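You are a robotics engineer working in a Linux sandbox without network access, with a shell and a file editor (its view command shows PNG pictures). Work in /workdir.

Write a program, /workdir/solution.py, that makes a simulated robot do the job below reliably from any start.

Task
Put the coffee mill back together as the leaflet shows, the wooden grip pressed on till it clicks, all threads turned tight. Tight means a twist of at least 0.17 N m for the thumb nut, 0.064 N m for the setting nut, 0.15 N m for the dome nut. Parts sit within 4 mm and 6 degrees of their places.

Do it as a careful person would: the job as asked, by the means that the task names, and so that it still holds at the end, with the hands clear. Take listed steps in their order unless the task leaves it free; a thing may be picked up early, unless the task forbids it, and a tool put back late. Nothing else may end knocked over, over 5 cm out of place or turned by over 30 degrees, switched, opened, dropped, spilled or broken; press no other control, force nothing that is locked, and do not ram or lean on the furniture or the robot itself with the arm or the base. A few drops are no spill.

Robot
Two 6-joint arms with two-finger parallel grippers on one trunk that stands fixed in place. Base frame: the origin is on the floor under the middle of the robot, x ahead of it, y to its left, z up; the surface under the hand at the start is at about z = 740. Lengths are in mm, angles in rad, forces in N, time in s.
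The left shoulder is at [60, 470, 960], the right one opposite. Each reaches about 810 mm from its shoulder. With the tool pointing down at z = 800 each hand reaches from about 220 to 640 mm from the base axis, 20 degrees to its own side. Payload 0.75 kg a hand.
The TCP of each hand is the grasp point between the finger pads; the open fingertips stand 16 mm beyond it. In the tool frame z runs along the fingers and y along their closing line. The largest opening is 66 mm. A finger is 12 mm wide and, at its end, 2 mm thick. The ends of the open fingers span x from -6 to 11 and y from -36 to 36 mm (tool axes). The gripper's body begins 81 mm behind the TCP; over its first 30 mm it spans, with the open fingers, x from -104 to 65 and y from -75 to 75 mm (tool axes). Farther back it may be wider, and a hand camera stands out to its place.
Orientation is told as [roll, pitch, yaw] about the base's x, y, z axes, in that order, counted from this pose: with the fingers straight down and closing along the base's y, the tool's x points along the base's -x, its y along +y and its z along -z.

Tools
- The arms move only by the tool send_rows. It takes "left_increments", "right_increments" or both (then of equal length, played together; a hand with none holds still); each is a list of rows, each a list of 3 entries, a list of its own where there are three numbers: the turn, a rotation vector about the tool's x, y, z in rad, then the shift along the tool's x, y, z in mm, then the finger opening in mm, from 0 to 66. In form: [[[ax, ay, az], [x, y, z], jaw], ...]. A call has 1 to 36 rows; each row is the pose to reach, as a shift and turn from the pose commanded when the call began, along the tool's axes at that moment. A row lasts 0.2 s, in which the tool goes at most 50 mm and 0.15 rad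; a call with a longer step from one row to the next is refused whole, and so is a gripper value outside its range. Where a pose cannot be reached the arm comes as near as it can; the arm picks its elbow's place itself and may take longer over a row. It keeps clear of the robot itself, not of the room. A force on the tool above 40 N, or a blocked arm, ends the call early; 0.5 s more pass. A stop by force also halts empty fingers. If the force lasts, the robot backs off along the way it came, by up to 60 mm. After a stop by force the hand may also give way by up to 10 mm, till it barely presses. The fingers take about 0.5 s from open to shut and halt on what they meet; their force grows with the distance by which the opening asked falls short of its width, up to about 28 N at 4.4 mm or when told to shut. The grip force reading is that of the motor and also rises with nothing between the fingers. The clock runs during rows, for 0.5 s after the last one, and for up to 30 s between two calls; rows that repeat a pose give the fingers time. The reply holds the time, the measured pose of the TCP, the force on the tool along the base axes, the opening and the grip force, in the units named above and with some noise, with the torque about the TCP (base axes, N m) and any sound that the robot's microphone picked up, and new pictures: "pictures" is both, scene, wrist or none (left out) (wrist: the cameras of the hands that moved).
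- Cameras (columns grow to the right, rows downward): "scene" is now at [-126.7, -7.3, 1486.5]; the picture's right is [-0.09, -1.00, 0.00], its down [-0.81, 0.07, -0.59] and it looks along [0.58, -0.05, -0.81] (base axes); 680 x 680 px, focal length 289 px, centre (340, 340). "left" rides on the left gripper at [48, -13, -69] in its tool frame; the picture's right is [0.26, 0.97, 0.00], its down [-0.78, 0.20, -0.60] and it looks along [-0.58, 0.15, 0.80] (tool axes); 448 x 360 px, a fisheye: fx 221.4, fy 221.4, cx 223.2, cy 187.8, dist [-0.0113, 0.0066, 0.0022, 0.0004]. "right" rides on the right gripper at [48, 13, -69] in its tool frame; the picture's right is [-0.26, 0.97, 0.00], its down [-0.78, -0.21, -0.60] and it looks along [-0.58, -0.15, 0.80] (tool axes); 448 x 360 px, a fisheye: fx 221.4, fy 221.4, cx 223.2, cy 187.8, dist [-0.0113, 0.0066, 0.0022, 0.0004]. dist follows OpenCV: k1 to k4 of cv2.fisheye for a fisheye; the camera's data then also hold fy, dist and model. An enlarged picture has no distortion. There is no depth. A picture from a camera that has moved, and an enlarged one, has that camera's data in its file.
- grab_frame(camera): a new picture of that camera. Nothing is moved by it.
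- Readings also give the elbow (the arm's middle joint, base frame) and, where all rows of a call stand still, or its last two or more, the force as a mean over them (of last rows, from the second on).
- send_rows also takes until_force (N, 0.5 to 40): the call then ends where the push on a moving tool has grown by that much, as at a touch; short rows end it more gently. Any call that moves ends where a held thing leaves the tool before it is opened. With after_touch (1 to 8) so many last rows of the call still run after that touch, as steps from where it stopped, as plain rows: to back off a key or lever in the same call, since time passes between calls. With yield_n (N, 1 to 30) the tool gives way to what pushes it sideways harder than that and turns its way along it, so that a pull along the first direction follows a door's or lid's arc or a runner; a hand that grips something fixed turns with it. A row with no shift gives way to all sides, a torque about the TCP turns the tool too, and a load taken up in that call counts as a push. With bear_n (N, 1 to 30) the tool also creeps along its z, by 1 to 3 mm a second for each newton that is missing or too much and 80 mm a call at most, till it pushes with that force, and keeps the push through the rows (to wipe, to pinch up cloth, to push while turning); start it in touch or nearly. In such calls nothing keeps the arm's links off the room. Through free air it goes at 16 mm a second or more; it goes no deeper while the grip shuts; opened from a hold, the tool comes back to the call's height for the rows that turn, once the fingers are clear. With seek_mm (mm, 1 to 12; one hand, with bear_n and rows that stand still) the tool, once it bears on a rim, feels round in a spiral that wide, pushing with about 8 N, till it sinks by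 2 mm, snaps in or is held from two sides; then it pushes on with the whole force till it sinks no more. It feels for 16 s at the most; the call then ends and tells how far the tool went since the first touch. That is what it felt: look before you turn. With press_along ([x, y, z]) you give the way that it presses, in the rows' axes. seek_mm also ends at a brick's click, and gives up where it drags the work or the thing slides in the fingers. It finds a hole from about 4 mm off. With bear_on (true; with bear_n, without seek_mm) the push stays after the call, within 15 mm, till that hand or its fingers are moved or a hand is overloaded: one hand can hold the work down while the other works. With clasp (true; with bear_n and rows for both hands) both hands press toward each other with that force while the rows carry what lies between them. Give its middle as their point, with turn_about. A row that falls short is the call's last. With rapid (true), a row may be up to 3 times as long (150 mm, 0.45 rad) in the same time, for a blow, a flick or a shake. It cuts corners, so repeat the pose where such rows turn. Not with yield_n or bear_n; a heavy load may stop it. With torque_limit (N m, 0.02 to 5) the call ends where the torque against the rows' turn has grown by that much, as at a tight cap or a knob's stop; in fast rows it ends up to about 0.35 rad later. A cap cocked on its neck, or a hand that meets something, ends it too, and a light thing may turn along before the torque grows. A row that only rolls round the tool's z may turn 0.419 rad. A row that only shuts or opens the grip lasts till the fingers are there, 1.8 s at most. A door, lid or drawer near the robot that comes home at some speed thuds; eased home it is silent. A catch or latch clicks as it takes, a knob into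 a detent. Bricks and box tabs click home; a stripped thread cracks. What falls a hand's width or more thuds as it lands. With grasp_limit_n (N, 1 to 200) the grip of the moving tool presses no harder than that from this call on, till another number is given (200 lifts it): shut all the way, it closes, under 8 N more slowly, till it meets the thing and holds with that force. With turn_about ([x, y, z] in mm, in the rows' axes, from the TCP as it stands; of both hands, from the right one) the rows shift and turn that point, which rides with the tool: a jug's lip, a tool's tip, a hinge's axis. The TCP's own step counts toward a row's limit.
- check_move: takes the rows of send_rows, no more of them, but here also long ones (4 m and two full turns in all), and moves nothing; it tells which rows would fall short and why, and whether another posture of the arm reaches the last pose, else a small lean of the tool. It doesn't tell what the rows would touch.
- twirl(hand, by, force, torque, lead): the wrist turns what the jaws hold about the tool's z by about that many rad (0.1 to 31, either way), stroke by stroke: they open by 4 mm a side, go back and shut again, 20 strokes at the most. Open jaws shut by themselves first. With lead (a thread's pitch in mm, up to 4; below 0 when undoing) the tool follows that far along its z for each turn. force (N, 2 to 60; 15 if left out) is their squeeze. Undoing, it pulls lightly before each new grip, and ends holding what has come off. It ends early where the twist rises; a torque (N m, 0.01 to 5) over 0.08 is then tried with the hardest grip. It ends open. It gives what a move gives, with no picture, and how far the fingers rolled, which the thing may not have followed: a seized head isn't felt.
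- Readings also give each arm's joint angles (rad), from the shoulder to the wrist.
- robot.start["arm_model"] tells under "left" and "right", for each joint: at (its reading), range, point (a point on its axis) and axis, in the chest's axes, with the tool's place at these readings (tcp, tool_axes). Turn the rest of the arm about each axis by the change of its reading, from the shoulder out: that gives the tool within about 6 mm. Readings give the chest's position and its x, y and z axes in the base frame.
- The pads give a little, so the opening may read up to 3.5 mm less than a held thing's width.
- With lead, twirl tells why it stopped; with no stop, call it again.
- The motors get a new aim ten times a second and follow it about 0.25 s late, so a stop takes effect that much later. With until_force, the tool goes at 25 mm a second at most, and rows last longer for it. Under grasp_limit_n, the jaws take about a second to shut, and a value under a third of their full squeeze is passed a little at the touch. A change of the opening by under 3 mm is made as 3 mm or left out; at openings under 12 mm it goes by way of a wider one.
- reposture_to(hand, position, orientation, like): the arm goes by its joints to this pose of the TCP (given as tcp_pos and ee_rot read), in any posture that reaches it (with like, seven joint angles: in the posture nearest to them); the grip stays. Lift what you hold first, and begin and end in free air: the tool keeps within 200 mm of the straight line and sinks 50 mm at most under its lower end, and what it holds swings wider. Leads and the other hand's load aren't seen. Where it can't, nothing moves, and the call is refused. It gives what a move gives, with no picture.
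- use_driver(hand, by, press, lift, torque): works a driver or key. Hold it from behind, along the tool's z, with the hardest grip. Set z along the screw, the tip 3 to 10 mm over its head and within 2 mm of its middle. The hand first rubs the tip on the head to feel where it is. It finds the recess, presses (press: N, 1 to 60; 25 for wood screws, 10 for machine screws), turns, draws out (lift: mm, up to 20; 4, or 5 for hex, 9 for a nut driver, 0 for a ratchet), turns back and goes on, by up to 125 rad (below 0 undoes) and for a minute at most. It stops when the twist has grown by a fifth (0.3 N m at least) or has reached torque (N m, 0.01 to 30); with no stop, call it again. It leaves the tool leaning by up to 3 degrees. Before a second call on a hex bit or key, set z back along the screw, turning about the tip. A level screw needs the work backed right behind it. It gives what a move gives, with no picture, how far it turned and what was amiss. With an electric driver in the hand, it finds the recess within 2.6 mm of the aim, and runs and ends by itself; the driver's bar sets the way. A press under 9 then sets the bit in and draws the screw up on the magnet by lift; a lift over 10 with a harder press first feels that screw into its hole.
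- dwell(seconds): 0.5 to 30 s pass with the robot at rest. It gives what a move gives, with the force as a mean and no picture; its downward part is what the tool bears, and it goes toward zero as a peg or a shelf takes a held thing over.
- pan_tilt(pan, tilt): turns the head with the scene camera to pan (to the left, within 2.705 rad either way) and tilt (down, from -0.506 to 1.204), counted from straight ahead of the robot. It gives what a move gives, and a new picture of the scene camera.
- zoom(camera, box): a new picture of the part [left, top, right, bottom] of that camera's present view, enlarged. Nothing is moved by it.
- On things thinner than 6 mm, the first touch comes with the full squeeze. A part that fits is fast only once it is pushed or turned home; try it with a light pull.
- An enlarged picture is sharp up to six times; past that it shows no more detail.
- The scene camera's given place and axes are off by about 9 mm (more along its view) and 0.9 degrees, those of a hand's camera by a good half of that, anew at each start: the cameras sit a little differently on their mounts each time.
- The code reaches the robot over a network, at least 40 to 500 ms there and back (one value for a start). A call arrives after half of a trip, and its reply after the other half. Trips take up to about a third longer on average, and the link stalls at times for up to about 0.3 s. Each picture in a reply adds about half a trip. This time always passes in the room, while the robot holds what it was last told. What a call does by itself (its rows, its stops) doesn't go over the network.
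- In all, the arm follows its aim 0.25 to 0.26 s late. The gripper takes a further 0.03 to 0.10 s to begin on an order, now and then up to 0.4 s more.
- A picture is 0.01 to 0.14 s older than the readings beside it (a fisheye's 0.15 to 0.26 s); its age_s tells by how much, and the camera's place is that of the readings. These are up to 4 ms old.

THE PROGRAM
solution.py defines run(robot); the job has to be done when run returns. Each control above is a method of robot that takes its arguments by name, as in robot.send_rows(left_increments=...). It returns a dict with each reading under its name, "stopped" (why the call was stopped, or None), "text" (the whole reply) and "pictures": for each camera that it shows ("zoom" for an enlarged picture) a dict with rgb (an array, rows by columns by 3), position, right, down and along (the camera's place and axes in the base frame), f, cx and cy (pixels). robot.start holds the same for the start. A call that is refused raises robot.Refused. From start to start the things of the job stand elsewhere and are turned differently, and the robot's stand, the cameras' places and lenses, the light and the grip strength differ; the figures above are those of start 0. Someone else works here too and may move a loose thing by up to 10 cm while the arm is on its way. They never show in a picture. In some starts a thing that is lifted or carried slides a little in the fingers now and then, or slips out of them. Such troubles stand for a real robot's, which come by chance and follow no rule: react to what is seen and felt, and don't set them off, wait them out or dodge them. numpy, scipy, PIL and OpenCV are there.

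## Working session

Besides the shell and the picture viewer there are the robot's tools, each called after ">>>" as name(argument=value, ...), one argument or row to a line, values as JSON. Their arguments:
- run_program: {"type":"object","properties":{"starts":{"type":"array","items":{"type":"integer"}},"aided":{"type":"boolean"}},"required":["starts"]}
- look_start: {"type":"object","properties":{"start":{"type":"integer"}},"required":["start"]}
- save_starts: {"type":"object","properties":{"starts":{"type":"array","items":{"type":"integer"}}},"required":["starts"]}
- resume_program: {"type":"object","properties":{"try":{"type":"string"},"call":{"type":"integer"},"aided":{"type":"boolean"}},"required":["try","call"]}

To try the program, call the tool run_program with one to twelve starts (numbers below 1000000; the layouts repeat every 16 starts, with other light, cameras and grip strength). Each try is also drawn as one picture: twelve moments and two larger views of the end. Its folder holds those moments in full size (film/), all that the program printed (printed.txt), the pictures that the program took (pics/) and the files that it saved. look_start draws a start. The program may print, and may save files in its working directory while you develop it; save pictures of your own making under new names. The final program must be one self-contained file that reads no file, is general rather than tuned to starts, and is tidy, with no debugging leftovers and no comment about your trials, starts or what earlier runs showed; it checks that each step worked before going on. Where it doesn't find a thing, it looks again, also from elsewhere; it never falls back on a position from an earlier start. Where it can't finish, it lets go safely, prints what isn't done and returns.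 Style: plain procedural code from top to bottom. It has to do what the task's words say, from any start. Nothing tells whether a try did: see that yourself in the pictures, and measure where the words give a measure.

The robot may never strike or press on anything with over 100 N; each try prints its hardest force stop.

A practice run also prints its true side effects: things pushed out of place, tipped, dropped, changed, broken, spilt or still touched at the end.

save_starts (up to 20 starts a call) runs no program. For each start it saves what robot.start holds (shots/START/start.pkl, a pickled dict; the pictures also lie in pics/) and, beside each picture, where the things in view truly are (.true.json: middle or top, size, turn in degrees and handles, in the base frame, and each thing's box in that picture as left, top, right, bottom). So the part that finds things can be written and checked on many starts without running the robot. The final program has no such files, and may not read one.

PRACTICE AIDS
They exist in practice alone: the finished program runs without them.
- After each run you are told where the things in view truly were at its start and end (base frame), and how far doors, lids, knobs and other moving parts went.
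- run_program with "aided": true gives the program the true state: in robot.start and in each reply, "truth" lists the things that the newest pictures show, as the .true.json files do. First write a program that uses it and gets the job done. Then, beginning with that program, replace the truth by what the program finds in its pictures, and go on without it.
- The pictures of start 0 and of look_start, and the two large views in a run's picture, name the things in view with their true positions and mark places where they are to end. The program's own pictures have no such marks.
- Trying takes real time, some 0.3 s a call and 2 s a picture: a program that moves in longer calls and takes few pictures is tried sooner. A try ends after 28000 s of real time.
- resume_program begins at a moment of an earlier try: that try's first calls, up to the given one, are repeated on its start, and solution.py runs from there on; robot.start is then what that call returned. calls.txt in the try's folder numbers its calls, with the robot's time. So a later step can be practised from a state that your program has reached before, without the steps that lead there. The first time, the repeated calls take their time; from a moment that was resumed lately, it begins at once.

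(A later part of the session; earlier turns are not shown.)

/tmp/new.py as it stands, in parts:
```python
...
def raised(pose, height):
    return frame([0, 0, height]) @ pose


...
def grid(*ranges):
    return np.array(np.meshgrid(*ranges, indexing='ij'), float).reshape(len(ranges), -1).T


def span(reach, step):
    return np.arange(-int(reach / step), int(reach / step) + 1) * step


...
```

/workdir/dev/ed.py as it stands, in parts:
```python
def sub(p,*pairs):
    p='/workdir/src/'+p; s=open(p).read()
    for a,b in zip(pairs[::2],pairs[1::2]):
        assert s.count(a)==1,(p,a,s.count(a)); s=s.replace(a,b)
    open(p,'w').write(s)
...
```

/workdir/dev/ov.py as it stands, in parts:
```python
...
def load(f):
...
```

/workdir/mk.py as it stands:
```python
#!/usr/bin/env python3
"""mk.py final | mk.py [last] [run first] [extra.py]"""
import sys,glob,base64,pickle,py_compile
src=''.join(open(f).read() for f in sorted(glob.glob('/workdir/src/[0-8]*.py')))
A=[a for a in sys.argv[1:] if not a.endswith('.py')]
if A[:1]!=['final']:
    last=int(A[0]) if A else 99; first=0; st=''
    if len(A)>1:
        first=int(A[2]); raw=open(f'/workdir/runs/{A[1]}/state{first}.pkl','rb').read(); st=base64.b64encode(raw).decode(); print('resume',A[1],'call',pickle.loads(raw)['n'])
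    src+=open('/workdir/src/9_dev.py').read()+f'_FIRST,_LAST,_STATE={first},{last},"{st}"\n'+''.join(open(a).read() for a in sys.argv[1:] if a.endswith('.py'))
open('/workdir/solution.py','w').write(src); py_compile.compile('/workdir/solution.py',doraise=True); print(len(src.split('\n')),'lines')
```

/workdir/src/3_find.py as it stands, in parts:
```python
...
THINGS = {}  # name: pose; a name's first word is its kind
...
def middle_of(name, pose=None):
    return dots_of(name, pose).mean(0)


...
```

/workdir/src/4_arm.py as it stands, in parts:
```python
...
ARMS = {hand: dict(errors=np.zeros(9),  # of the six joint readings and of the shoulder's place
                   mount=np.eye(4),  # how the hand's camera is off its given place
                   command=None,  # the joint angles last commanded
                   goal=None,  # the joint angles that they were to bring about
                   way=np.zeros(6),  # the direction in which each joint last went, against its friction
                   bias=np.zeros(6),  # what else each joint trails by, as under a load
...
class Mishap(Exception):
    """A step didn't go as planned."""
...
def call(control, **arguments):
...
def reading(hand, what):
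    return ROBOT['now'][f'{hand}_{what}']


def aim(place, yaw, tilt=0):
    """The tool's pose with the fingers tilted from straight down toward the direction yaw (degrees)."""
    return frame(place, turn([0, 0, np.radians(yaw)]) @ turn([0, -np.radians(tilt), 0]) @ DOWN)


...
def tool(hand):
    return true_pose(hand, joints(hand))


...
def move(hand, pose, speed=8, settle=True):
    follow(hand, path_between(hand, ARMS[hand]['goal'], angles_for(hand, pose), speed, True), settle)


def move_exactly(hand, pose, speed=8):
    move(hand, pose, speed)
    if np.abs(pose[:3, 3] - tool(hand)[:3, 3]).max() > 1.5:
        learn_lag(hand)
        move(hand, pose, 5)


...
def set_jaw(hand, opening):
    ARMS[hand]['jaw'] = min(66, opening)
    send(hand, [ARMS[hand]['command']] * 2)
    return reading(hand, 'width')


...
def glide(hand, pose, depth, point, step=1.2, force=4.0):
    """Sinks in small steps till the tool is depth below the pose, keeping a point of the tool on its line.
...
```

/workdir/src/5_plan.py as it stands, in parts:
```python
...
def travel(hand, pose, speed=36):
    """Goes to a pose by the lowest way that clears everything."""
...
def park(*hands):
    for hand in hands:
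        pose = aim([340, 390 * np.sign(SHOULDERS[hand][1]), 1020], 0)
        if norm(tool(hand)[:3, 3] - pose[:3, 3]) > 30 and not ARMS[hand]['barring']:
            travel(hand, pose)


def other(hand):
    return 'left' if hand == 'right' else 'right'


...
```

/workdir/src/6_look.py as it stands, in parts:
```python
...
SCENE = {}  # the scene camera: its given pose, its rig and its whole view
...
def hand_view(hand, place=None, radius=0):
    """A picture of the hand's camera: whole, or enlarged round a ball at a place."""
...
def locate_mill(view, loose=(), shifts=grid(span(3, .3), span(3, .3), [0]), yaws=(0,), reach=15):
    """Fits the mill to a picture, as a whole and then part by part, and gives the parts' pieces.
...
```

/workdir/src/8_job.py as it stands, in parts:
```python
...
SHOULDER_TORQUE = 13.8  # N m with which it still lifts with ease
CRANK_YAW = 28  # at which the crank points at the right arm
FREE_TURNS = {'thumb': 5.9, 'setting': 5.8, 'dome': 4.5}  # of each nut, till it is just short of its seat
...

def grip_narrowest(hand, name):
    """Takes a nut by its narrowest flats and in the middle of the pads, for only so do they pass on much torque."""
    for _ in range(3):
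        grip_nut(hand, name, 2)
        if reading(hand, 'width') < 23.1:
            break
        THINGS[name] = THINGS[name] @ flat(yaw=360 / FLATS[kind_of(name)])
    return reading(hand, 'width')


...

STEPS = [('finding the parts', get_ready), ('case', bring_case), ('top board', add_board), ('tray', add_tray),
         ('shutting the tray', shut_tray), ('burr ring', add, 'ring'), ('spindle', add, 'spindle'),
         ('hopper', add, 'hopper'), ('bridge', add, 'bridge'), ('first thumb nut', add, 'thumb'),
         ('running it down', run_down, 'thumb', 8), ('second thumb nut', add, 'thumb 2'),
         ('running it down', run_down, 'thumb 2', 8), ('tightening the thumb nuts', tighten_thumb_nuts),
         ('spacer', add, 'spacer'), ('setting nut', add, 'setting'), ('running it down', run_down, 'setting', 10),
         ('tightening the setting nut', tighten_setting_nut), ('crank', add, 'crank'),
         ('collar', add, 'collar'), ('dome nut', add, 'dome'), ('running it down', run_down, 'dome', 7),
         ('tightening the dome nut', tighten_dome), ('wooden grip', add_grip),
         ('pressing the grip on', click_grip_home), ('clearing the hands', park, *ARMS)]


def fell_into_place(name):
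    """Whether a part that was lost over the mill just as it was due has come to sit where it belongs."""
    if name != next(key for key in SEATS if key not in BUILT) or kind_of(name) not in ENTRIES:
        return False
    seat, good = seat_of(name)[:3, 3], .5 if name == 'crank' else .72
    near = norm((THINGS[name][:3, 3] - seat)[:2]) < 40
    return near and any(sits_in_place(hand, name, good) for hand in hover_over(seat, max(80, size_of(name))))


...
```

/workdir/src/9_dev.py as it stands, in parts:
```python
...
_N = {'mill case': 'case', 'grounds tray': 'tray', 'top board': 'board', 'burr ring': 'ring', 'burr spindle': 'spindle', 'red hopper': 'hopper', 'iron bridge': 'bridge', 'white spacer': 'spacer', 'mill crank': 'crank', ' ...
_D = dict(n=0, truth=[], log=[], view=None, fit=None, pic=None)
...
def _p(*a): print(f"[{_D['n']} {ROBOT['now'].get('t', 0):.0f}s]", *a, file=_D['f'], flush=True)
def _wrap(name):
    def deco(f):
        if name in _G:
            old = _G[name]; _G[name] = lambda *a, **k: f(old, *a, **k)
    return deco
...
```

```bash
cd /workdir && sed -n 1,130p src/6_look.py; sed -n 240,329p src/6_look.py
```

```text
# ---------------------------------------------------------------- looking

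SCENE = {}  # the scene camera: its given pose, its rig and its whole view


def scene_view(left, top, right, bottom):
    picture = call('zoom', camera='scene', box=np.array([left, top, right, bottom]).tolist())['pictures']['zoom']
    return view_of(picture, SCENE['rig'], inv(SCENE['given']) @ camera_of(picture))


def table_views(down=0):
    """Three enlarged pictures that cover the work area, with the hands out of the way."""
    park(*ARMS)
    f, (cx, cy) = SCENE['view']['f'], SCENE['view']['centre']
    return [scene_view(cx + f * (side - .26), cy + f * (down - .26), cx + f * (side + .26), cy + f * (down + .26))
            for side in (-.36, 0, .36)]


def mill_view(reach):
    """An enlarged picture of the mill and what is within some reach of it, with the hands out of the way."""
    park(*ARMS)
    at = pixel(SCENE['view'], apply(inv(eye(SCENE['view'])), THINGS['case'][:3, 3] + [0, 0, 110]))
    return scene_view(*at - 43 - reach / 3, *at + 43 + reach / 3)


def hand_view(hand, place=None, radius=0):
    """A picture of the hand's camera: whole, or enlarged round a ball at a place."""
    arm = ARMS[hand]
    if place is None:
        picture = call('grab_frame', camera=hand)['pictures'][hand]
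    else:
        lens = arm['lens']
        middle = apply(inv(tool(hand) @ arm['mount'] @ lens['mount']), place)
        half = np.clip(lens['f'] * np.arctan(radius / norm(middle)), 55, 130)
        at = np.clip(pixel(lens, middle), half + 1, lens['size'] - half - 1)
        picture = call('zoom', camera=hand, box=np.r_[at - half, at + half].tolist())['pictures']['zoom']
    screens = [(FINGERS[side], flat(y=side * reading(hand, 'width') / 2)) for side in FINGERS]
    if arm['held']:
        screens.append((SHAPES[kind_of(arm['held'])], inv(arm['grip'])))
    return view_of(picture, piece(tool(hand)), arm['mount'] @ inv(read_pose(hand)) @ camera_of(picture), screens)


def find_all():
    """Finds every part from the scene camera and gives the pictures."""
    picture = call('pan_tilt', pan=-.06, tilt=.87)['pictures']['scene']
    SCENE.update(given=camera_of(picture), rig=piece(camera_of(picture)))
    SCENE['view'] = view_of(picture, SCENE['rig'], np.eye(4))
    views = table_views()
    for good, reach in ((.5, 48), (.5, 180), (.4, 180)):
        for name in [*TINTS, 'thumb 2']:
            for height in (10, 0) if name in ON_RESTS else (0,):
                if name not in THINGS:
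                    score, pose = search(views, name, stances(name, 0, height, reach))
                    if score > good:
                        THINGS[name] = pose
        if len(THINGS) > 3:
            adjust(views, (4, 3, 2))
        if len(THINGS) == len(SEATS):
            THINGS['rest'] = THINGS['board'] @ flat(z=-10)
            THINGS['rest 2'] = THINGS['bridge'] @ flat(-27, 0, -10)
            return [dict(view, maps=None, blur=None) for view in views]
        views = table_views(.08 if good == .5 and reach == 48 else -.04)
    raise Mishap('not found: ' + ', '.join(name for name in SEATS if name not in THINGS))


def adjust(views, reaches):
    """Fits all parts and all cameras' rigs together."""
    pieces = {name: part(name, loose_spread(name, pose, 30, 1 if name in ON_RESTS else .1))
              for name, pose in THINGS.items() if name in SEATS}
    rig = SCENE['rig']
    rig.update(piece(SCENE['given'], spread=(7, 7, 7, .6, .6, .6)), pose=rig['pose'])
    fit(views, list(pieces.values()), reaches)
    rig.update(piece(rig['pose']))
    for rest, name in (('rest', 'board'), ('rest 2', 'bridge')):
        if rest in THINGS:
            THINGS[rest] = pieces[name]['pose'] @ inv(THINGS[name]) @ THINGS[rest]
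    THINGS.update({name: thing['pose'] for name, thing in pieces.items()})


def find_mount(hand):
    """Finds how the hand's camera sits, from where it sees the fingertips."""
    arm = ARMS[hand]
    arm['lens'] = hand_view(hand)
    rig = piece(arm['lens']['mount'], spread=(5, 5, 5, .5, .5, .5))
    views, pieces = [], []
    for opening in (14, 40, 66):
        half = set_jaw(hand, opening) / 2
        call('dwell', seconds=.5)
        view = hand_view(hand, apply(tool(hand), [0, 0, -6]), 42)
        pieces.append(piece(np.eye(4), [(FINGERTIPS[side], flat(y=side * half)) for side in FINGERTIPS],
                            (.02, .02, .02, 0, 0, 0)))
        views.append(dict(view, rig=rig, mount=inv(rig['pose']) @ view['mount'], screens=(), shows=pieces[-1:]))
    shifts = grid(span(16, 1), span(16, 1), span(22, 1.4))
    scores = sum(agreement(view, *outline(view, [tips], 8)[0], shifts @ eye(view)[:3, :3])
                 for view, tips in zip(views, pieces))
    rig['pose'] = frame(-shifts[scores.argmax()]) @ rig['pose']
    fit(views, pieces, (6, 4, 3, 2))
    if rig['score'] < .4:
        raise Mishap(f'the {hand} camera does not show the fingers where they should be')
    arm['mount'] = rig['pose'] @ inv(rig['guess'])


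def solve_errors(hand, views):
    """Sets the arm's errors so that its joint readings give the poses that its camera saw."""
    usual = np.r_[np.radians([1, 1, 1.3, 2.5, 1.7, 2.5]), 8, 8, 2]

    def misses(scaled):
        changes = [change_to(view['rig']['pose'], true_pose(hand, view['joints'], scaled * usual)) for view in views]
        return np.r_[scaled, np.multiply(changes, [1.4, 1.4, 1.4, 300, 300, 300]).ravel()]

    ARMS[hand]['errors'] = least_squares(misses, ARMS[hand]['errors'] / usual, loss='soft_l1', f_scale=2).x * usual


def place_view(hand, view):
    """Finds where the hand was from the parts that its picture shows, and tells whether that worked."""
    view['rig'] = piece(true_pose(hand, view['joints']), spread=(15, 15, 15, 4, 4, 4))
    pieces = [part(name, (.7, .7, 0, 0, 0, .3)) for name in SEATS]
    swivel(view, pieces)
    fit([view], pieces, (8, 6, 4, 3, 2))
    return view['rig']['score'] > .62 and view['rig']['seen'] > 120


def calibrate(scene_views):
    """Looks at the parts from several poses of each hand, to find how far its joint readings are off."""
    shots = {}
    for hand in ARMS:
        side, views, good = np.sign(SHOULDERS[hand][1]), [], []
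        for x, y, z, yaw, tilt in ((470, 140, 1000, 20, 0), (600, 190, 960, -20, 24), (570, 40, 960, 50, 30),
                                   (440, 270, 930, -10, 0), (400, 60, 930, -50, 0), (300, 10, 950, 10, -8)):
            travel(hand, aim([x, side * y, z], -side * yaw, tilt))
    if score < .45:
        raise Mishap(f'the {arm["held"]} does not sit in the fingers as it should')
    before, arm['grip'] = arm['grip'], arm['grip'] @ pinch @ inv(pose)
    return tilt_of(before @ inv(arm['grip']))


def vantage(hand, pose, marks):
    """A pose near the given one from which the camera sees the marks past the fingers and their load."""
    arm = ARMS[hand]
    to_camera, load = inv(arm['mount'] @ arm['lens']['mount']), dots_of(arm['held'], inv(arm['grip']))
    fingers = [dots + [0, side * arm['width'] / 2, 0] for side, dots in FINGER_DOTS.items()]
    screens, around = cKDTree(unit(apply(to_camera, np.vstack([load, *fingers])))), cKDTree(obstacles(arm['held']))

    def cost(step):
        rays = unit(apply(to_camera @ inv(pose), marks - step))
        free = np.minimum(screens.query(rays)[0], .75 - np.arccos(rays[:, 2]))
        return strain(hand, frame(step) @ pose) + norm(step) - 1200 * np.clip(free, .05, .15).sum()

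    def room(step):
        there = frame(step) @ pose
        of_load = around.query(apply(there, load[::3]), distance_upper_bound=13)[0].min()
        return min(*gaps(there, arm['width'], around.data), of_load, 12)

    for step in sorted(grid(span(108, 9), span(108, 9), (0, 18)), key=cost):
        if min(room(step), room(step / 2)) >= room(0 * step):
            return frame(step) @ pose


def seat_of(name, yaw=None):
    """The pose in which a part belongs on the mill, turned as near to a yaw as its shape allows."""
    seat = THINGS['crank'] @ flat(0, -80.2, 5.3) if name == 'grip' else THINGS['case'] @ SEATS[name]
    angle = 0 if yaw is None else yaw - yaw_of(seat)
    return seat @ flat(yaw=180 * round(angle / 180) if name in ('board', 'tray', 'bridge') else angle)


def telling_shapes(name):
    """Once the ring is in, all work is on the mill's top, and of what is under the board only the studs count."""
    if 'ring' in BUILT and name in ('case', 'tray'):
        return [SHAPES['studs']] * (name == 'case')
    return [SHAPES[kind_of(name)]]


def locate_mill(view, loose=(), shifts=grid(span(3, .3), span(3, .3), [0]), yaws=(0,), reach=15):
    """Fits the mill to a picture, as a whole and then part by part, and gives the parts' pieces.

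    The mill may be off by the reach, and the loose parts by any of the shifts and yaws.
    """
    within = {name: inv(THINGS['case']) @ THINGS[name] for name in BUILT}
    fixed = [name for name in BUILT if name not in (*loose, 'crank')]
    mill = piece(flat(*THINGS['case'][:2, 3], TABLE, yaw_of(THINGS['case'])),
                 [(shape, within[name]) for name in fixed for shape in telling_shapes(name)],
                 (reach / 4, reach / 4, 2, .3, .3, reach / 8))
    hiding = [part(name) for name in BUILT if name not in fixed]
    aside, spin = span(reach, .5 + reach / 75), min(reach, 45)
    slide(view, mill, hiding, grid(aside, aside, (-2, 0, 2)), grid([0], [0], span(spin - 12, spin / 10)))
    fit([view], [mill, *hiding], (5, 3))
    if mill['score'] < .4:
        raise Mishap('the mill is not where it was')
    THINGS.update({name: mill['pose'] @ within[name] for name in BUILT})
    pieces = {name: piece(THINGS[name], [(shape, np.eye(4)) for shape in telling_shapes(name)], PLAY[kind_of(name)])
              for name in BUILT}
    for name in loose:
        others = [piece(pieces[key]['pose'], pieces[key]['shapes']) for key in BUILT if key != name]
        slide(view, pieces[name], others, shifts, grid([0], [0], yaws))
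    for name, thing in pieces.items():
        thing['guess'] = seat_of(name, yaw_of(thing['pose']))
    fit([view], list(pieces.values()))
    THINGS.update({name: thing['pose'] for name, thing in pieces.items()})
    return pieces


def survey(reach=45):
    """Finds the mill, and the way that its crank points, from the scene camera."""
    loose = [name for name in BUILT if name == 'crank']
    pieces = locate_mill(mill_view(reach), loose, grid([0], [0], span(4, 2)), all_round(120), reach)
    if any(pieces[name]['score'] < .5 for name in loose):
        raise Mishap('the crank is not on the spindle')


def locate_crank(hand):
    """The crank's pose as a level hand sees it. Such a hand's readings are further off, most of all in height."""
    crank = THINGS['crank']
    view = hand_view(hand, apply(crank, [0, -50, 12]), 60)
    group = piece(crank, [(SHAPES[name], inv(crank) @ THINGS[name]) for name in BUILT[BUILT.index('setting'):]],
                  (5, 5, 5, 2, 2, 3))
    slide(view, group, [], grid(span(12, 1), span(12, 1), span(12, 1)), grid([0], [0], span(4, 2)))
    fit([view], [group])
    if group['score'] < .35:
        raise Mishap('the crank is not where it was')
    return group['pose']
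```

```bash
cd /workdir && cat src/9_dev.py | cut -c1-220 | sed -n 1,66p; cat src/9_dev.py | cut -c1-220 | sed -n 140,180p; grep -n "^def travel" -A32 src/5_plan.py; ls runs/067_start126 | grep -v '^v' | tr '\n' ' '
```

```text
# ================================================================ development hook
import time as _time, pickle as _pickle, base64 as _b64, traceback as _tb, resource as _res
np.set_printoptions(precision=1, suppress=True, linewidth=220)
cv2.setNumThreads(1)
_N = {'mill case': 'case', 'grounds tray': 'tray', 'top board': 'board', 'burr ring': 'ring', 'burr spindle': 'spindle', 'red hopper': 'hopper', 'iron bridge': 'bridge', 'white spacer': 'spacer', 'mill crank': 'crank', '
_D = dict(n=0, truth=[], log=[], view=None, fit=None, pic=None)
_G = globals()
def _p(*a): print(f"[{_D['n']} {ROBOT['now'].get('t', 0):.0f}s]", *a, file=_D['f'], flush=True)
def _wrap(name):
    def deco(f):
        if name in _G:
            old = _G[name]; _G[name] = lambda *a, **k: f(old, *a, **k)
    return deco
def _desc(T): return f"{T[:3,3]} az{(np.degrees(np.arctan2(T[1,1],T[0,1]))+90)%360-180:.0f}/t{-np.degrees(np.arcsin(T[2,0])):.0f}"
def _err(name, pose=None):
    pose = THINGS[name] if pose is None else pose; k = kind_of(name); V = SHAPES[k]['corners']
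    c = apply(pose, (V.min(0) + V.max(0)) / 2); T = [t for t in _D['truth'] if _N.get(t['name']) == k]
    if not T: return f'{name} {pose[:3,3]} y{yaw_of(pose):.1f} t{tilt_of(pose):.1f}'
    t = min(T, key=lambda t: norm(c - t['centre'])); m = 360 / {**SYMMETRY, **FLATS}.get(k, 1e9)
    return f"{name} {pose[:3,3]} y{yaw_of(pose):.0f} ERR{c - t['centre']} dy{(yaw_of(pose) - t['yaw'] - 90 + m / 2) % m - m / 2:.1f} t{tilt_of(pose):.1f}/{t.get('tilt')}"
@_wrap('call')
def _(old, control, **k):
    r = old(control, **k); _D['n'] += 1
    if r.get('pictures'): _D['truth'] = r.get('truth') or []
    _D['log'].append((_D['n'], control, {'k': list(k)} | {a: b for a, b in r.items() if a not in ('pictures', 'text') and (a != 'truth' or r.get('pictures'))}))
    news = [l for l in r['text'].split('\n') if l and not l.startswith(('left', 'right', 'chest', 'head', 't:', 'stops so', 'picture')) or 'reach' in l]
    if news and control not in ('zoom', 'grab_frame', 'pan_tilt') or r.get('stopped'): _p('NEWS', control, str(news)[:300])
    return r
@_wrap('fit')
def _(old, views, pieces, *a):
    old(views, pieces, *a); _D['fit'] = views, pieces
def _draw(tag, which=-1):
    if not _D['fit']: return
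    views, pieces = _D['fit']; view = views[which]
    keep = {k: v for k, v in view.items() if k in ('f', 'centre', 'dist', 'size')}
    names = {id(s): k for k, s in SHAPES.items()}; names.update({id(FINGERS[s]): f'F{s}' for s in FINGERS}); names.update({id(FINGERTIPS[s]): f'T{s}' for s in FINGERS})
    pk = lambda shapes: [(names[id(s)], o) for s, o in shapes]
    _pickle.dump(dict(keep, n=view.get('n'), rig=view['rig']['pose'], mount=view['mount'], screens=pk(view['screens']), truth=_D['truth'], before=_D.get('before'),
                      pieces=[dict(t, shapes=pk(t['shapes'])) for t in view.get('shows', pieces)]), open(f"v{_D['n']:04d}_{tag.replace(' ', '')}.pkl", 'wb'))
def _state():
    strip = lambda v: {k: x for k, x in v.items() if k in ('f', 'centre', 'dist', 'size', 'mount')}
    return _pickle.dumps(dict(TURNS=TURNS, PLAY=PLAY, THINGS=THINGS, BUILT=BUILT, WORK=WORK, n=_D['n'], ARMS={h: {k: strip(v) if k == 'lens' else v for k, v in a.items()} for h, a in ARMS.items()},
                              SCENE={k: strip(v) if k == 'view' else v for k, v in SCENE.items()}, now={k: v for k, v in ROBOT['now'].items() if k.startswith(('left', 'right'))}))
@_wrap('view_of')
def _(old, *a):
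    _D['before'] = _state(); return dict(old(*a), n=_D['n'])
@_wrap('search')
def _(old, views, name, *a, **k):
    r = old(views, name, *a, **k)
    if not k: _p('search', name, f'{r[0]:.2f}', None if r[1] is None else _err(name, r[1]))
    return r
@_wrap('search_any_way_up')
def _(old, views, name, *a, **k):
    r = old(views, name, *a, **k); _p('SEARCH', len(views), len(a), f'{r[0]:.2f}', name if r[1] is None else _err(name, r[1]))
    if a and r[1] is not None:
        for i, v in enumerate(views): _D['fit'] = [v], [part(name, (1, 1, 1, 1, 1, 1), r[1])]; _draw(f'sea{i}_' + name)
    return r
@_wrap('match')
def _(old, *a):
    r = old(*a); _D.setdefault('M', []).append(r); return r
@_wrap('recognise')
def _(old, views, name):
    _D['M'] = []; r = old(views, name); M = _D['M']; n = len(M) // 4; L = [(M[k + i], M[k + n + i]) for k in (0, 2 * n) for i in range(n)]
    L.sort(key=lambda p: -evidence(p[0]) - evidence(p[1]))
    _p('EXAMINE', r, _err(name), '|', ' '.join(f"{tilt_of(a['pose']):.0f}:{evidence(a):.0f}+{evidence(b):.0f}" for a, b in L[:5]))
    try: return old(hand, *a)
    finally: t = _D['fit'][1][0]; _p('crank', f"{t['score']:.2f}/{t['seen']}", change_to(t['pose'], t['guess']) * [1, 1, 1, 57, 57, 57], _err('crank', t['pose'])); _draw('crank')
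@_wrap('vantage')
def _(old, hand, pose, marks):
    r = old(hand, pose, marks); _p('vantage', (r - pose)[:3, 3], _desc(r)); return r
@_wrap('put_aside')
def _(old, name, *a):
    _p('put_aside', name); old(name, *a)
@_wrap('shift')
def _(old, hand, *a, **k):
    old(hand, *a, **k)
    if 'trace' in _D: _D['trace'].append((tool(hand), reading(hand, 'force')[2]))
@_wrap('glide')
def _(old, hand, pose, depth, point, *a, **k):
    _D['trace'] = [(tool(hand), reading(hand, 'force')[2])]; r = None
    try: r = old(hand, pose, depth, point, *a, **k); return r
    finally:
        E = np.array([np.r_[apply(T, point) - apply(pose, point), f] for T, f in _D.pop('trace')])[-14:].T
        _p('glide', r, depth, *(['\n     x', E[0], '\n     y', E[1], '\n     z', E[2], '\n     F', E[3]] if not r else ['at0', E[:3, np.abs(E[2]).argmin()], 'end', E[:, -1]]))
_oi = Mishap.__init__
def _mi(self, *a):
    _oi(self, *a); _p('MISHAP', *a); _D['mis'] = _D.get('mis', 0) + 1
    if _D['mis'] > 9: raise RuntimeError(a)
Mishap.__init__ = _mi
def _step(i, title, f):
    def g(*a):
        _D.setdefault(f's{i}', None) or _D.update({f's{i}': open(f'state{i}.pkl', 'wb').write(_state())}); _p(f'======== step {i} {title} cpu {_time.process_time():.0f}'); return f(*a)
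    return g
_run = run
def run(robot):
    _D['f'] = open('log.txt', 'w'); ROBOT.update(link=robot, now=robot.start)
    STEPS[:] = [(t, _step(i, t, f), *a) for i, (t, f, *a) in enumerate(STEPS)][_FIRST:_LAST + 1]
    if _STATE:
        S = _pickle.loads(_b64.b64decode(_STATE)); TURNS.update(S['TURNS']); PLAY.update(S['PLAY']); THINGS.update(S['THINGS']); BUILT[:] = S['BUILT']; WORK.update(S['WORK']); SCENE.update(S['SCENE']); _D['n'] = S['n']
        for h in ARMS: ARMS[h].update(S['ARMS'][h])
        for k, v in S['now'].items(): robot.start.setdefault(k, v)
    try: _G.get('_main', _run)(robot)
    except Exception: print(_tb.format_exc()[-100 if _D.get('mis', 0) > 9 else -700:])
    _pickle.dump(_D['log'], open('calls.pkl', 'wb')); open(f'state{_LAST + 1}.pkl', 'wb').write(_state())
    print('calls', _D['n'], 'cpu', round(_time.process_time()), 'MB', _res.getrusage(0).ru_maxrss // 1024)
200:def travel(hand, pose, speed=36):
201-    """Goes to a pose by the lowest way that clears everything."""
202-    arm = ARMS[hand]
203-    if arm['held'] != 'case':
204-        arm['bias'] = np.zeros(6)
205-    start, end, dots, ways = arm['goal'], angles_for(hand, pose), obstacles(arm['held'])[::3], []
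206-    for height in np.arange(min(pose[2, 3], tool(hand)[2, 3], 1000), 1070, 30):
207-        corners = [start, lifted(hand, start, height), lifted(hand, end, height), end]
208-        ways.append((room_along(hand, corners, dots), corners))
209-        if ways[-1][0] > 19:
210-            break
211-    corners = max(ways, key=lambda way: way[0])[1]
212-    follow(hand, [angles for a, b in zip(corners, corners[1:]) if a is not b
213-                  for angles in path_between(hand, a, b, speed, False)])
214-
215-
216-def park(*hands):
217-    for hand in hands:
218-        pose = aim([340, 390 * np.sign(SHOULDERS[hand][1]), 1020], 0)
219-        if norm(tool(hand)[:3, 3] - pose[:3, 3]) > 30 and not ARMS[hand]['barring']:
220-            travel(hand, pose)
221-
222-
223-def other(hand):
224-    return 'left' if hand == 'right' else 'right'
225-
226-
227-def hover_over(place, height):
228-    """Brings an open hand to a height over a place, or higher if there is no room there.
229-
230-    Yields that hand twice: with its camera on one side of the place, and on the other.
231-    """
232-    dots, ways = obstacles()[::2], [(np.inf, None, ())]
calls.pkl calls.txt film film.png log.txt pics printed.txt solution.py state0.pkl state1.pkl state10.pkl state11.pkl state12.pkl state13.pkl state14.pkl state15.pkl state16.pkl state17.pkl state18.pkl state19.pkl state2.pkl state20.pkl state21.pkl state22.pkl state23.pkl state24.pkl state25.pkl state27.pkl state3.pkl state4.pkl state5.pkl state6.pkl state7.pkl state8.pkl state9.pkl 
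```

```bash
cd /workdir && cat > dev/hop.py <<'E'
import sys,glob,pickle,re,numpy as np
from numpy.linalg import inv
for R in sorted(glob.glob('/workdir/runs/'+sys.argv[1])):
    out=[]
    for s in (9,11,13,14):
        try: st=pickle.load(open(R+f'/state{s}.pkl','rb'))
        except Exception as e: continue
        T=[v for v in st.values() if isinstance(v,dict) and 'hopper' in v and hasattr(v['hopper'],'shape')]
        T=T[0] if T else st['vars']['THINGS']
        r=lambda n:(inv(T['case'])@T[n])[:2,3]
        f=lambda v:f"({-v[1]:4.1f},{v[0]:4.1f})"
        out.append(f"{s}@{st['n']}: hop{f(r('hopper'))} br{f(r('bridge'))}"+(f" nuts{f((r('thumb')+r('thumb 2'))/2)}" if s>12 else ''))
    print(R.split('start')[1],' | '.join(out))
E
python3 dev/hop.py '067*'
```

```text
112 9@463: hop(-0.8,-2.7) br(-1.2,-0.6) | 11@611: hop(-1.4,-2.1) br(-0.5,-0.2) | 13@773: hop(-1.7,-1.9) br(-0.6,-0.3) nuts(-0.1,-0.1) | 14@978: hop(-1.8,-2.1) br(-0.4,-0.6) nuts( 0.1,-0.2)
113 9@460: hop( 2.2,-1.5) br( 1.0, 0.2) | 11@639: hop( 0.0,-1.2) br( 0.1,-0.3) | 13@831: hop(-0.1,-0.1) br(-0.9, 0.8) nuts(-0.1, 0.2) | 14@1147: hop(-0.2,-0.4) br(-0.6, 0.2) nuts(-0.0, 0.1)
114 9@466: hop(-2.1,-2.2) br(-0.1, 0.2) | 11@637: hop(-0.9,-1.9) br( 1.0, 0.5) | 13@805: hop(-0.6,-2.2) br( 0.7, 0.1) nuts( 0.1, 0.0) | 14@1084: hop(-0.6,-1.1) br( 0.3, 0.9) nuts( 0.5, 0.7)
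115 9@472: hop(-0.2,-1.2) br(-1.0, 0.2) | 11@673: hop(-0.6,-1.1) br(-0.8, 0.1) | 13@862: hop(-0.9,-0.3) br(-1.0, 0.4) nuts(-0.0,-0.2) | 14@1155: hop(-0.8,-0.6) br(-0.9, 0.1) nuts( 0.1,-0.1)
120 9@480: hop(-0.4, 0.6) br(-0.8, 0.1) | 11@649: hop(-0.7, 0.8) br(-0.5, 0.2) | 13@811: hop(-0.7, 0.7) br(-0.5, 0.1) nuts( 0.2, 0.2) | 14@1130: hop(-0.9, 0.4) br(-0.9,-0.5) nuts(-0.1, 0.0)
121 9@556: hop(-3.9,-0.5) br(-1.0,-1.1) | 11@721: hop(-6.6, 1.4) br(-1.5, 0.6) | 13@948: hop(-1.7, 0.9) br(-0.5, 0.1) nuts(-0.2,-0.1) | 14@1158: hop(-1.4, 0.9) br(-0.2, 0.2) nuts(-0.1,-0.0)
122 9@472: hop(-1.0,-0.4) br( 0.9,-0.0) | 11@652: hop(-1.1,-0.6) br( 0.4,-0.4) | 13@840: hop(-1.3, 0.5) br( 0.3, 0.8) nuts( 0.4, 0.2) | 14@1071: hop(-1.4,-0.3) br( 0.6,-0.5) nuts( 0.4, 0.2)
123 9@457: hop( 1.1,-0.2) br( 0.5, 0.2) | 11@653: hop( 1.3, 0.6) br( 1.1, 0.7) | 13@812: hop( 1.2,-1.6) br( 0.5,-0.4) nuts( 0.8,-1.5) | 14@1051: hop(-0.3,-1.5) br(-1.0,-0.6) nuts(-0.2,-0.7)
124 9@457: hop( 1.8, 0.5) br( 0.2, 0.8) | 11@623: hop( 2.2, 0.3) br( 0.4, 0.6) | 13@801: hop( 3.1,-0.0) br( 1.0, 0.5) nuts( 0.1, 0.1) | 14@1089: hop( 3.1,-0.8) br( 0.1,-0.3) nuts(-0.0,-0.0)
125 9@464: hop(-1.3,-3.2) br(-0.9,-0.6) | 11@652: hop(-0.7,-1.9) br( 0.4,-0.8) | 13@809: hop(-1.2,-1.6) br(-0.4,-0.2) nuts( 0.1, 0.2) | 14@1020: hop(-1.3,-1.9) br(-0.7,-0.4) nuts(-0.0, 0.0)
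126 9@413: hop( 0.5,-2.5) br(-0.8,-0.3) | 11@595: hop( 0.9,-2.1) br(-0.2, 0.3) | 13@769: hop( 1.0,-2.9) br( 0.0,-0.5) nuts(-0.2,-0.1) | 14@1168: hop( 1.7,-2.7) br( 0.9,-0.5) nuts(-0.1,-0.1)
127 9@831: hop(-2.3,-3.4) br(-0.8,-0.9) | 11@994: hop(-2.9,-2.8) br(-0.7,-0.6) | 13@1156: hop(-1.8,-2.6) br( 0.2,-0.6) nuts( 0.4, 0.2) | 14@1394: hop(-2.4,-2.8) br(-0.3,-0.7) nuts(-0.0,-0.0)
```

```bash
cd /workdir && cat dev/ed.py; python3 - <<'E'
exec(open('/workdir/dev/ed.py').read())
s=open('/workdir/src/8_job.py').read()
new='''def hopper_aside(hand):
    """Looks from above how far the hopper sits off the mill's middle, across the bridge."""
    ARMS[hand]['jaw'] = 66
    travel(hand, THINGS['case'] @ aim([0, 0, 210], -90))
    call('dwell', seconds=.5)
    locate_mill(hand_view(hand, middle_of('hopper'), 70))
    return (inv(THINGS['case']) @ THINGS['hopper'])[0, 3]


def centre_hopper():
    """The play of board, ring and hopper adds up. The fingers take it out by spanning the rim and the bridge."""
    hand = 'left'
    park(other(hand))
    aside = hopper_aside(hand)
    for _ in range(3):
        if abs(aside) < 1.2:
            return
        pose = THINGS['case'] @ aim([np.sign(aside) * 18, 0, 135], -90)
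        move_exactly(hand, raised(pose, 60))
        move_exactly(hand, raised(pose, 22))
        if glide(hand, pose, 0, [0, 0, 10], 2):
            set_jaw(hand, RIM_TO_BRIDGE)
            set_jaw(hand, 66)
        move(hand, raised(pose, 75), 10)
        aside = hopper_aside(hand)
    if abs(aside) > 3:
        raise Mishap('the hopper does not go to the middle')


def grip_narrowest(hand, name):'''
s=s.replace("def grip_narrowest(hand, name):",new)
s=s.replace("CRANK_YAW = 28","RIM_TO_BRIDGE = 51.5  # from the hopper's rim to the bridge's far edge, less the bridge's play\nCRANK_YAW = 28",1)
old=s[s.index("STEPS = ["):s.index("def fell_into_place")]
steps='''STEPS = [('finding the parts', get_ready), ('case', bring_case), ('top board', add_board), ('tray', add_tray),
         ('shutting the tray', shut_tray), ('burr ring', add, 'ring'), ('spindle', add, 'spindle'),
         ('hopper', add, 'hopper'), ('bridge', add, 'bridge'), ('first thumb nut', add, 'thumb'),
         ('running it down', run_down, 'thumb', 8), ('second thumb nut', add, 'thumb 2'),
         ('running it down', run_down, 'thumb 2', 8), ('centring the hopper', centre_hopper),
         ('tightening the thumb nuts', tighten_thumb_nuts), ('spacer', add, 'spacer'), ('setting nut', add, 'setting'),
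         ('running it down', run_down, 'setting', 10), ('tightening the setting nut', tighten_setting_nut),
         ('crank', add, 'crank'), ('collar', add, 'collar'), ('dome nut', add, 'dome'),
         ('running it down', run_down, 'dome', 7), ('tightening the dome nut', tighten_dome), ('wooden grip', add_grip),
         ('pressing the grip on', click_grip_home), ('clearing the hands', park, *ARMS)]


'''
s=s.replace(old,steps)
open('/workdir/src/8_job.py','w').write(s)
E
awk 'length>120{print FILENAME": "FNR}' src/[1-8]*.py
cat > dev/x_hop.py <<'E'

def _hop(tag):
    T={_N.get(t['name']):t for t in _D['truth']}
    if 'case' in T:
        a=np.radians(T['case']['yaw']); R=np.array([[np.cos(a),np.sin(a)],[-np.sin(a),np.cos(a)]])
        tr=' '.join(f"{n}{R@(np.array(T[n]['centre'][:2])-T['case']['centre'][:2])}" for n in ('board','ring','hopper','bridge') if n in T)+f" case{T['case']['centre']} y{T['case']['yaw']} hz{T['hopper']['centre'][2]} t{T['hopper'].get('tilt')}"
    else: tr=''
    v=lambda n:((inv(THINGS['case'])@THINGS[n])[:2,3]*[1,-1])[::-1]
    _p('HOP',tag,'seen hop',v('hopper'),'br',v('bridge'),'| true',tr)
@_wrap('hopper_aside')
def _(old,hand):
    r=old(hand); _hop(f'{r:.1f}'); return r
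@_wrap('set_jaw')
def _(old,hand,o):
    r=old(hand,o)
    if 45<o<56:
        call('dwell',seconds=.5); _p('JAW',o,r,reading(hand,'width'),reading(hand,'grip_force'),reading(hand,'force'),(inv(THINGS['case'])@tool(hand))[:3,3]); hand_view(hand,middle_of('hopper'),70); _hop('pinched')
    return r
E
./mk.py 13 067_start126 13 dev/x_hop.py
```

```text
def sub(p,*pairs):
    p='/workdir/src/'+p; s=open(p).read()
    for a,b in zip(pairs[::2],pairs[1::2]):
        assert s.count(a)==1,(p,a,s.count(a)); s=s.replace(a,b)
    open(p,'w').write(s)
def fn(p,name,text):
    """replace a top-level function"""
    import re
    p='/workdir/src/'+p; s=open(p).read(); a=s.index('def '+name+'('); m=re.search(r'\n\n\n|\n\n?$',s[a:]); b=a+m.start()
    open(p,'w').write(s[:a]+text.strip('\n')+s[b:] if text.strip() else s[:a]+s[b:].lstrip('\n'))
resume 067_start126 call 769
2449 lines
```

>>> resume_program(
  try="067_start126",
  call=769,
  aided=true,
)

```text
start 126: the program ran to its end; ended at 1158 s after 83 calls; force stops 0; side effects: none; picture: runs/079_start126/film.png
truly, at the start (base frame, mm): mill case middle [651.0, -39.0, 812.0], turned -86.0 degrees; grounds tray middle [498.0, 39.0, 757.0], turned -84.0 degrees; top board middle [696.0, 151.0, 754.0], turned -122.0 degrees; burr ring middle [572.0, -187.0, 752.0], turned -92.0 degrees; burr spindle middle [527.0, -268.0, 797.0], turned -115.0 degrees; red hopper middle [665.0, -230.0, 756.0], turned -104.0 degrees; iron bridge middle [500.0, -144.0, 753.0], turned -93.0 degrees; white spacer middle [388.0, 99.0, 746.0], turned -64.0 degrees; mill crank middle [446.0, -141.0, 761.0], turned -93.0 degrees; brass collar middle [465.0, -352.0, 744.0], turned -92.0 degrees; thumb nut middle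 [537.0, 115.0, 746.0], turned -123.0 degrees; thumb nut middle [461.0, 175.0, 746.0], turned -103.0 degrees; setting nut middle [531.0, 251.0, 745.0], turned -112.0 degrees; dome nut middle [578.0, -332.0, 749.0], turned -126.0 degrees; wooden grip middle [704.0, -348.0, 759.0], turned -76.0 degrees; bridge rest middle [473.0, -143.0, 745.0], turned -93.0 degrees
truly, at the end (base frame, mm): mill case middle [261.0, 7.0, 812.0], turned -1.0 degrees; grounds tray middle [262.0, -6.0, 767.0], turned -1.0 degrees; top board middle [262.0, 6.0, 829.0], turned 179.0 degrees; burr ring middle [262.0, 5.0, 825.0], turned -94.0 degrees; burr spindle middle [263.0, 6.0, 867.0], turned -70.0 degrees; red hopper middle [263.0, 7.0, 849.0], turned -63.0 degrees; iron bridge middle [262.0, 6.0, 868.0], turned 179.0 degrees; white spacer middle [388.0, 99.0, 746.0], turned -64.0 degrees; mill crank middle [446.0, -141.0, 761.0], turned -93.0 degrees; brass collar middle [465.0, -352.0, 744.0], turned -92.0 degrees; thumb nut middle [211.0, 8.0, 878.0], turned -95.0 degrees; thumb nut middle [311.0, 7.0, 878.0], turned -8.0 degrees; setting nut middle [531.0, 251.0, 745.0], turned -112.0 degrees; dome nut middle [578.0, -332.0, 749.0], turned -126.0 degrees; wooden grip middle [704.0, -348.0, 759.0], turned -76.0 degrees; blue xylophone bar middle [445.0, 440.0, 745.0], turned -92.0 degrees
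Setback: the hopper does not go to the middle.
if 'board' in BUILT and not succeeds(survey):
                                ~~~~~~~~^^^^^^^^
  File "solution.py", line 703, in succeeds
    action(*arguments)
    ~~~~~~^^^^^^^^^^^^
  File "solution.py", line 1513, in survey
    pieces = locate_mill(mill_view(reach), loose, grid([0], [0], span(4, 2)), all_round(120), reach)
                         ~~~~~~~~~^^^^^^^
  File "solution.py", line 1221, in mill_view
    at = pixel(SCENE['view'], apply(inv(eye(SCENE['view'])), THINGS['case'][:3, 3] + [0, 0, 110]))
                                        ~~~^^^^^^^^^^^^^^^
  File "solution.py", line 234, in eye
    return view['rig']['pose'] @ view['mount']
           ~~~~^^^^^^^
KeyError: 'rig'

calls 852 cpu 3 MB 145
```

```bash
cd /workdir; cut -c1-260 runs/079_start126/log.txt; ls runs/079_start126/pics runs/079_start126/v*; cat dev/pics.py
```

```text
[769 1056s] ======== step 13 centring the hopper cpu 2
[773 1067s] mill [-0.9  1.9  0.1  0.6  0.3  0.3] cas 0.78/18 boa 0.87/204 tra 0.00/0 rin 0.87/108 spi 0.79/52 hop 0.98/308 bri 0.96/174 thu 0.93/71 thu 0.95/87
[773 1067s]    . case [256.3   8.3 741.9] y90 ERR[-3.7  0.1  1.9] dy0.7 t0.8/0
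[773 1067s]    . spindle [258.2   5.5 811.9] y46 ERR[-4.2 -0.1  1.4] dy0.0 t0.7/0
[773 1067s]    . thumb 2 [208.    8.1 873.7] y176 ERR[-2.9  0.1  2.2] dy0.9 t0.8/0
[773 1067s] HOP -3.5 seen hop [ 1.6 -3.5] br [ 0.6 -1. ] | true board[ 1. -1.] ring[ 1. -2.] hopper[ 2.1 -4. ] bridge[ 1. -1.] case[261.0, 8.0, 812.0] y-1.0 hz849.0 t0
[787 1082s] glide False 0 
     x [-1.   0.1  0.9  0.6  1.   0.7  0.4  0.3 -0.  -0.5 -0.2 -0.1 -0.1] 
     y [ 1.   1.  -0.3 -2.4 -3.  -2.7 -2.  -0.8 -0.8  0.1  0.  -0.1  0.1] 
     z [22.3 22.6 22.  22.  20.9 18.7 16.3 13.5 12.1  8.9  8.2  7.   6.1] 
     F [-1.6 -0.6  0.1  1.1  1.9  1.3  2.3  0.8  1.6  0.   1.2  1.7  2.5]
[791 1088s] mill [ 0.1 -0.4  0.1 -0.  -0.1  0. ] cas 0.78/18 boa 0.86/202 tra 0.00/0 rin 0.87/101 spi 0.82/56 hop 0.97/304 bri 0.96/174 thu 0.91/72 thu 0.95/97
[791 1088s]    . case [256.4   7.9 742. ] y90 ERR[-3.7 -0.3  2.1] dy0.7 t0.7/0
[791 1088s]    . spindle [258.3   5.5 812.1] y46 ERR[-4.2 -0.2  1.6] dy0.0 t0.6/0
[791 1088s]    . thumb 2 [207.9   7.9 873.6] y176 ERR[-3.  -0.2  2.1] dy1.1 t0.9/0
[791 1088s] HOP -3.5 seen hop [ 1.6 -3.5] br [ 0.6 -0.9] | true board[ 1. -1.] ring[ 1. -2.] hopper[ 2.1 -4. ] bridge[ 1. -1.] case[261.0, 8.0, 812.0] y-1.0 hz849.0 t0
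[811 1108s] glide True 0 at0 [-0.2  0.1  0.3] end [-0.2  0.5 -2.3  2. ]
[813 1110s] JAW 51.5 51.1 51.1 0.5 [1.3, -1.9, 2.1] [-16.8   0.7 130.6]
[814 1110s] HOP pinched seen hop [ 1.6 -3.5] br [ 0.6 -0.9] | true board[ 1. -1.] ring[ 1. -2.] hopper[2. 0.] bridge[ 1. -1.] case[261.0, 7.0, 812.0] y-1.0 hz849.0 t0
[819 1118s] mill [-0.  -0.1  0.1  0.  -0.  -0. ] cas 0.79/19 boa 0.86/199 tra 0.00/0 rin 0.87/79 spi 0.76/54 hop 0.35/308 bri 0.95/175 thu 0.91/70 thu 0.94/96
[819 1118s]    . case [256.4   7.8 742.2] y90 ERR[-3.8  0.6  2.2] dy0.7 t0.7/0
[819 1118s]    . spindle [258.    5.4 812.2] y46 ERR[-4.4 -0.4  1.7] dy0.0 t0.7/0
[819 1118s]    . thumb 2 [207.8   7.8 873.7] y176 ERR[-3.1 -0.3  2.2] dy1.1 t0.8/0
[819 1118s] HOP -3.9 seen hop [ 2.9 -3.9] br [ 0.6 -1. ] | true board[1. 0.] ring[ 1. -2.] hopper[2. 0.] bridge[ 1. -1.] case[261.0, 7.0, 812.0] y-1.0 hz849.0 t0
[837 1136s] glide True 0 at0 [ 0.1 -0.5  0.6] end [ 0.   0.  -1.8  1.1]
[839 1138s] JAW 51.5 51.1 51.1 0.4 [1.1, -1.0, 0.5] [-16.9  -0.  132.1]
[840 1138s] HOP pinched seen hop [ 2.9 -3.9] br [ 0.6 -1. ] | true board[ 1. -1.] ring[ 1. -2.] hopper[2. 0.] bridge[ 1. -1.] case[261.0, 7.0, 812.0] y-1.0 hz849.0 t0
[845 1146s] mill [ 0.3  0.  -0.5 -0.  -0.   0. ] cas 0.79/19 boa 0.88/191 tra 0.00/0 rin 0.89/76 spi 0.83/54 hop 0.35/309 bri 0.93/174 thu 0.93/75 thu 0.95/97
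[845 1146s]    . case [256.6   7.8 741.7] y90 ERR[-3.6  0.7  1.7] dy0.8 t0.6/0
[845 1146s]    . spindle [258.4   5.4 811.7] y46 ERR[-4.1 -0.3  1.2] dy0.0 t0.6/0
[845 1146s]    . thumb 2 [208.    7.9 873.2] y176 ERR[-2.9 -0.2  1.6] dy1.1 t0.8/0
[845 1146s] HOP -3.6 seen hop [ 3.2 -3.6] br [ 0.5 -1. ] | true board[ 1. -1.] ring[ 1. -2.] hopper[2. 0.] bridge[ 1. -1.] case[261.0, 7.0, 812.0] y-1.0 hz849.0 t0
[845 1146s] MISHAP the hopper does not go to the middle
runs/079_start126/v0773_mill.pkl
runs/079_start126/v0791_mill.pkl
runs/079_start126/v0819_mill.pkl
runs/079_start126/v0845_mill.pkl

runs/079_start126/pics:
829_zoom.json
829_zoom.png
847_zoom.json
847_zoom.png
871_zoom.json
871_zoom.png
876_zoom.json
876_zoom.png
897_zoom.json
897_zoom.png
902_zoom.json
902_zoom.png
"""pics.py RUN n n n ...  -> /tmp/a.png of the run's own pictures"""
import sys,glob
from PIL import Image, ImageDraw
run,*n=sys.argv[1:]; W=300; C=6
im=Image.new('RGB',(W*C,W*((len(n)+C-1)//C)))
for i,k in enumerate(n):
    a=Image.open(glob.glob(f'/workdir/runs/{run}/pics/{k}_*.png')[0]).convert('RGB'); a.thumbnail((W,W)); ImageDraw.Draw(a).text((4,4),k,fill='yellow'); im.paste(a,(i%C*W,i//C*W))
im.save('/tmp/a.png')
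```

```bash
cd /workdir && python3 - <<'E'
exec(open('/workdir/dev/ed.py').read())
sub('8_job.py',"    locate_mill(hand_view(hand, middle_of('hopper'), 70))\n","    locate_mill(hand_view(hand, middle_of('hopper'), 70), ['hopper'], grid(span(6, .4), span(6, .4), [0]))\n",
"        if glide(hand, pose, 0, [0, 0, 10], 2):\n            set_jaw(hand, RIM","        if glide(hand, pose, 0, [0, 0, 10], 2, 6):\n            set_jaw(hand, RIM")
sub('9_dev.py',"        for h in ARMS: ARMS[h].update(S['ARMS'][h])\n","        for h in ARMS: ARMS[h].update(S['ARMS'][h])\n        SCENE['view'].update(rig=SCENE['rig'], screens=())\n")
E
./mk.py 14 067_start126 13 dev/x_hop.py
```

```text
resume 067_start126 call 769
2450 lines
```

>>> resume_program(
  try="067_start126",
  call=769,
  aided=true,
)

```text
start 126: the program ran to its end; ended at 1446 s after 348 calls; force stops 0; side effects: none; picture: runs/080_start126/film.png
truly, at the start (base frame, mm): mill case middle [651.0, -39.0, 812.0], turned -86.0 degrees; grounds tray middle [498.0, 39.0, 757.0], turned -84.0 degrees; top board middle [696.0, 151.0, 754.0], turned -122.0 degrees; burr ring middle [572.0, -187.0, 752.0], turned -92.0 degrees; burr spindle middle [527.0, -268.0, 797.0], turned -115.0 degrees; red hopper middle [665.0, -230.0, 756.0], turned -104.0 degrees; iron bridge middle [500.0, -144.0, 753.0], turned -93.0 degrees; white spacer middle [388.0, 99.0, 746.0], turned -64.0 degrees; mill crank middle [446.0, -141.0, 761.0], turned -93.0 degrees; brass collar middle [465.0, -352.0, 744.0], turned -92.0 degrees; thumb nut middle [537.0, 115.0, 746.0], turned -123.0 degrees; thumb nut middle [461.0, 175.0, 746.0], turned -103.0 degrees; setting nut middle [531.0, 251.0, 745.0], turned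 -112.0 degrees; dome nut middle [578.0, -332.0, 749.0], turned -126.0 degrees; wooden grip middle [704.0, -348.0, 759.0], turned -76.0 degrees; bridge rest middle [473.0, -143.0, 745.0], turned -93.0 degrees
truly, at the end (base frame, mm): mill case middle [256.0, 12.0, 812.0], turned -3.0 degrees; grounds tray middle [255.0, -2.0, 767.0], turned -3.0 degrees; top board middle [256.0, 11.0, 829.0], turned 177.0 degrees; burr ring middle [256.0, 11.0, 825.0], turned -97.0 degrees; burr spindle middle [257.0, 11.0, 867.0], turned -72.0 degrees; red hopper middle [257.0, 11.0, 849.0], turned -65.0 degrees; iron bridge middle [256.0, 11.0, 868.0], turned 177.0 degrees; white spacer middle [388.0, 99.0, 746.0], turned -64.0 degrees; mill crank middle [446.0, -141.0, 761.0], turned -93.0 degrees; thumb nut middle [206.0, 15.0, 877.0], turned 154.0 degrees; thumb nut middle [306.0, 10.0, 877.0], turned -89.0 degrees; setting nut middle [531.0, 251.0, 745.0], turned -112.0 degrees; dome nut middle [578.0, -332.0, 749.0], turned -126.0 degrees; wooden grip middle [704.0, -348.0, 759.0], turned -76.0 degrees; bridge rest middle [473.0, -143.0, 745.0], turned -93.0 degrees
The mill is together.
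calls 1117 cpu 7 MB 153
```

```bash
cd /workdir; grep -E "HOP|JAW|step|MISHAP|NEWS" runs/080_start126/log.txt | cut -c1-240; grep -E "mill \[" runs/080_start126/log.txt | head -3 | cut -c1-200; ls runs/080_start126/pics | head -6
```

```text
[769 1056s] ======== step 13 centring the hopper cpu 1
[773 1067s] HOP -3.5 seen hop [ 1.6 -3.5] br [ 0.6 -1. ] | true board[ 1. -1.] ring[ 1. -2.] hopper[ 2.1 -4. ] bridge[ 1. -1.] case[261.0, 8.0, 812.0] y-1.0 hz849.0 t0
[792 1087s] JAW 51.5 51.6 51.6 2.1 [1.0, -1.3, 2.5] [-17.6   0.7 134.2]
[793 1087s] HOP pinched seen hop [ 1.6 -3.5] br [ 0.6 -1. ] | true board[ 1. -1.] ring[ 1. -2.] hopper[ 2. -1.] bridge[ 1. -1.] case[261.0, 7.0, 812.0] y-1.0 hz849.0 t0
[798 1094s] HOP -1.1 seen hop [ 1.5 -1.1] br [ 0.6 -1. ] | true board[ 1. -1.] ring[ 1. -2.] hopper[2. 0.] bridge[ 1. -1.] case[261.0, 7.0, 812.0] y-1.0 hz849.0 t0
[798 1094s] ======== step 14 tightening the thumb nuts cpu 2
[773 1067s] mill [-1.   2.   0.1  0.6  0.3  0.3] cas 0.78/18 boa 0.86/204 tra 0.00/0 rin 0.85/108 spi 0.79/52 hop 0.97/308 bri 0.96/174 thu 0.93/71 thu 0.95/86
[798 1094s] mill [-0.  -0.4  0.1  0.  -0.1 -0. ] cas 0.79/19 boa 0.86/202 tra 0.00/0 rin 0.89/84 spi 0.67/53 hop 0.97/304 bri 0.95/174 thu 0.92/73 thu 0.95/91
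[801 1099s] mill [ 1.  -2.2  0.4 -0.7 -0.5  0.2] cas 0.75/15 boa 0.91/104 tra 0.00/0 rin 0.83/25 spi 0.71/23 hop 0.97/175 bri 0.93/102 thu 0.00/0 thu 0.93/155
1020_zoom.json
1020_zoom.png
1051_zoom.json
1051_zoom.png
1097_zoom.json
1097_zoom.png
```

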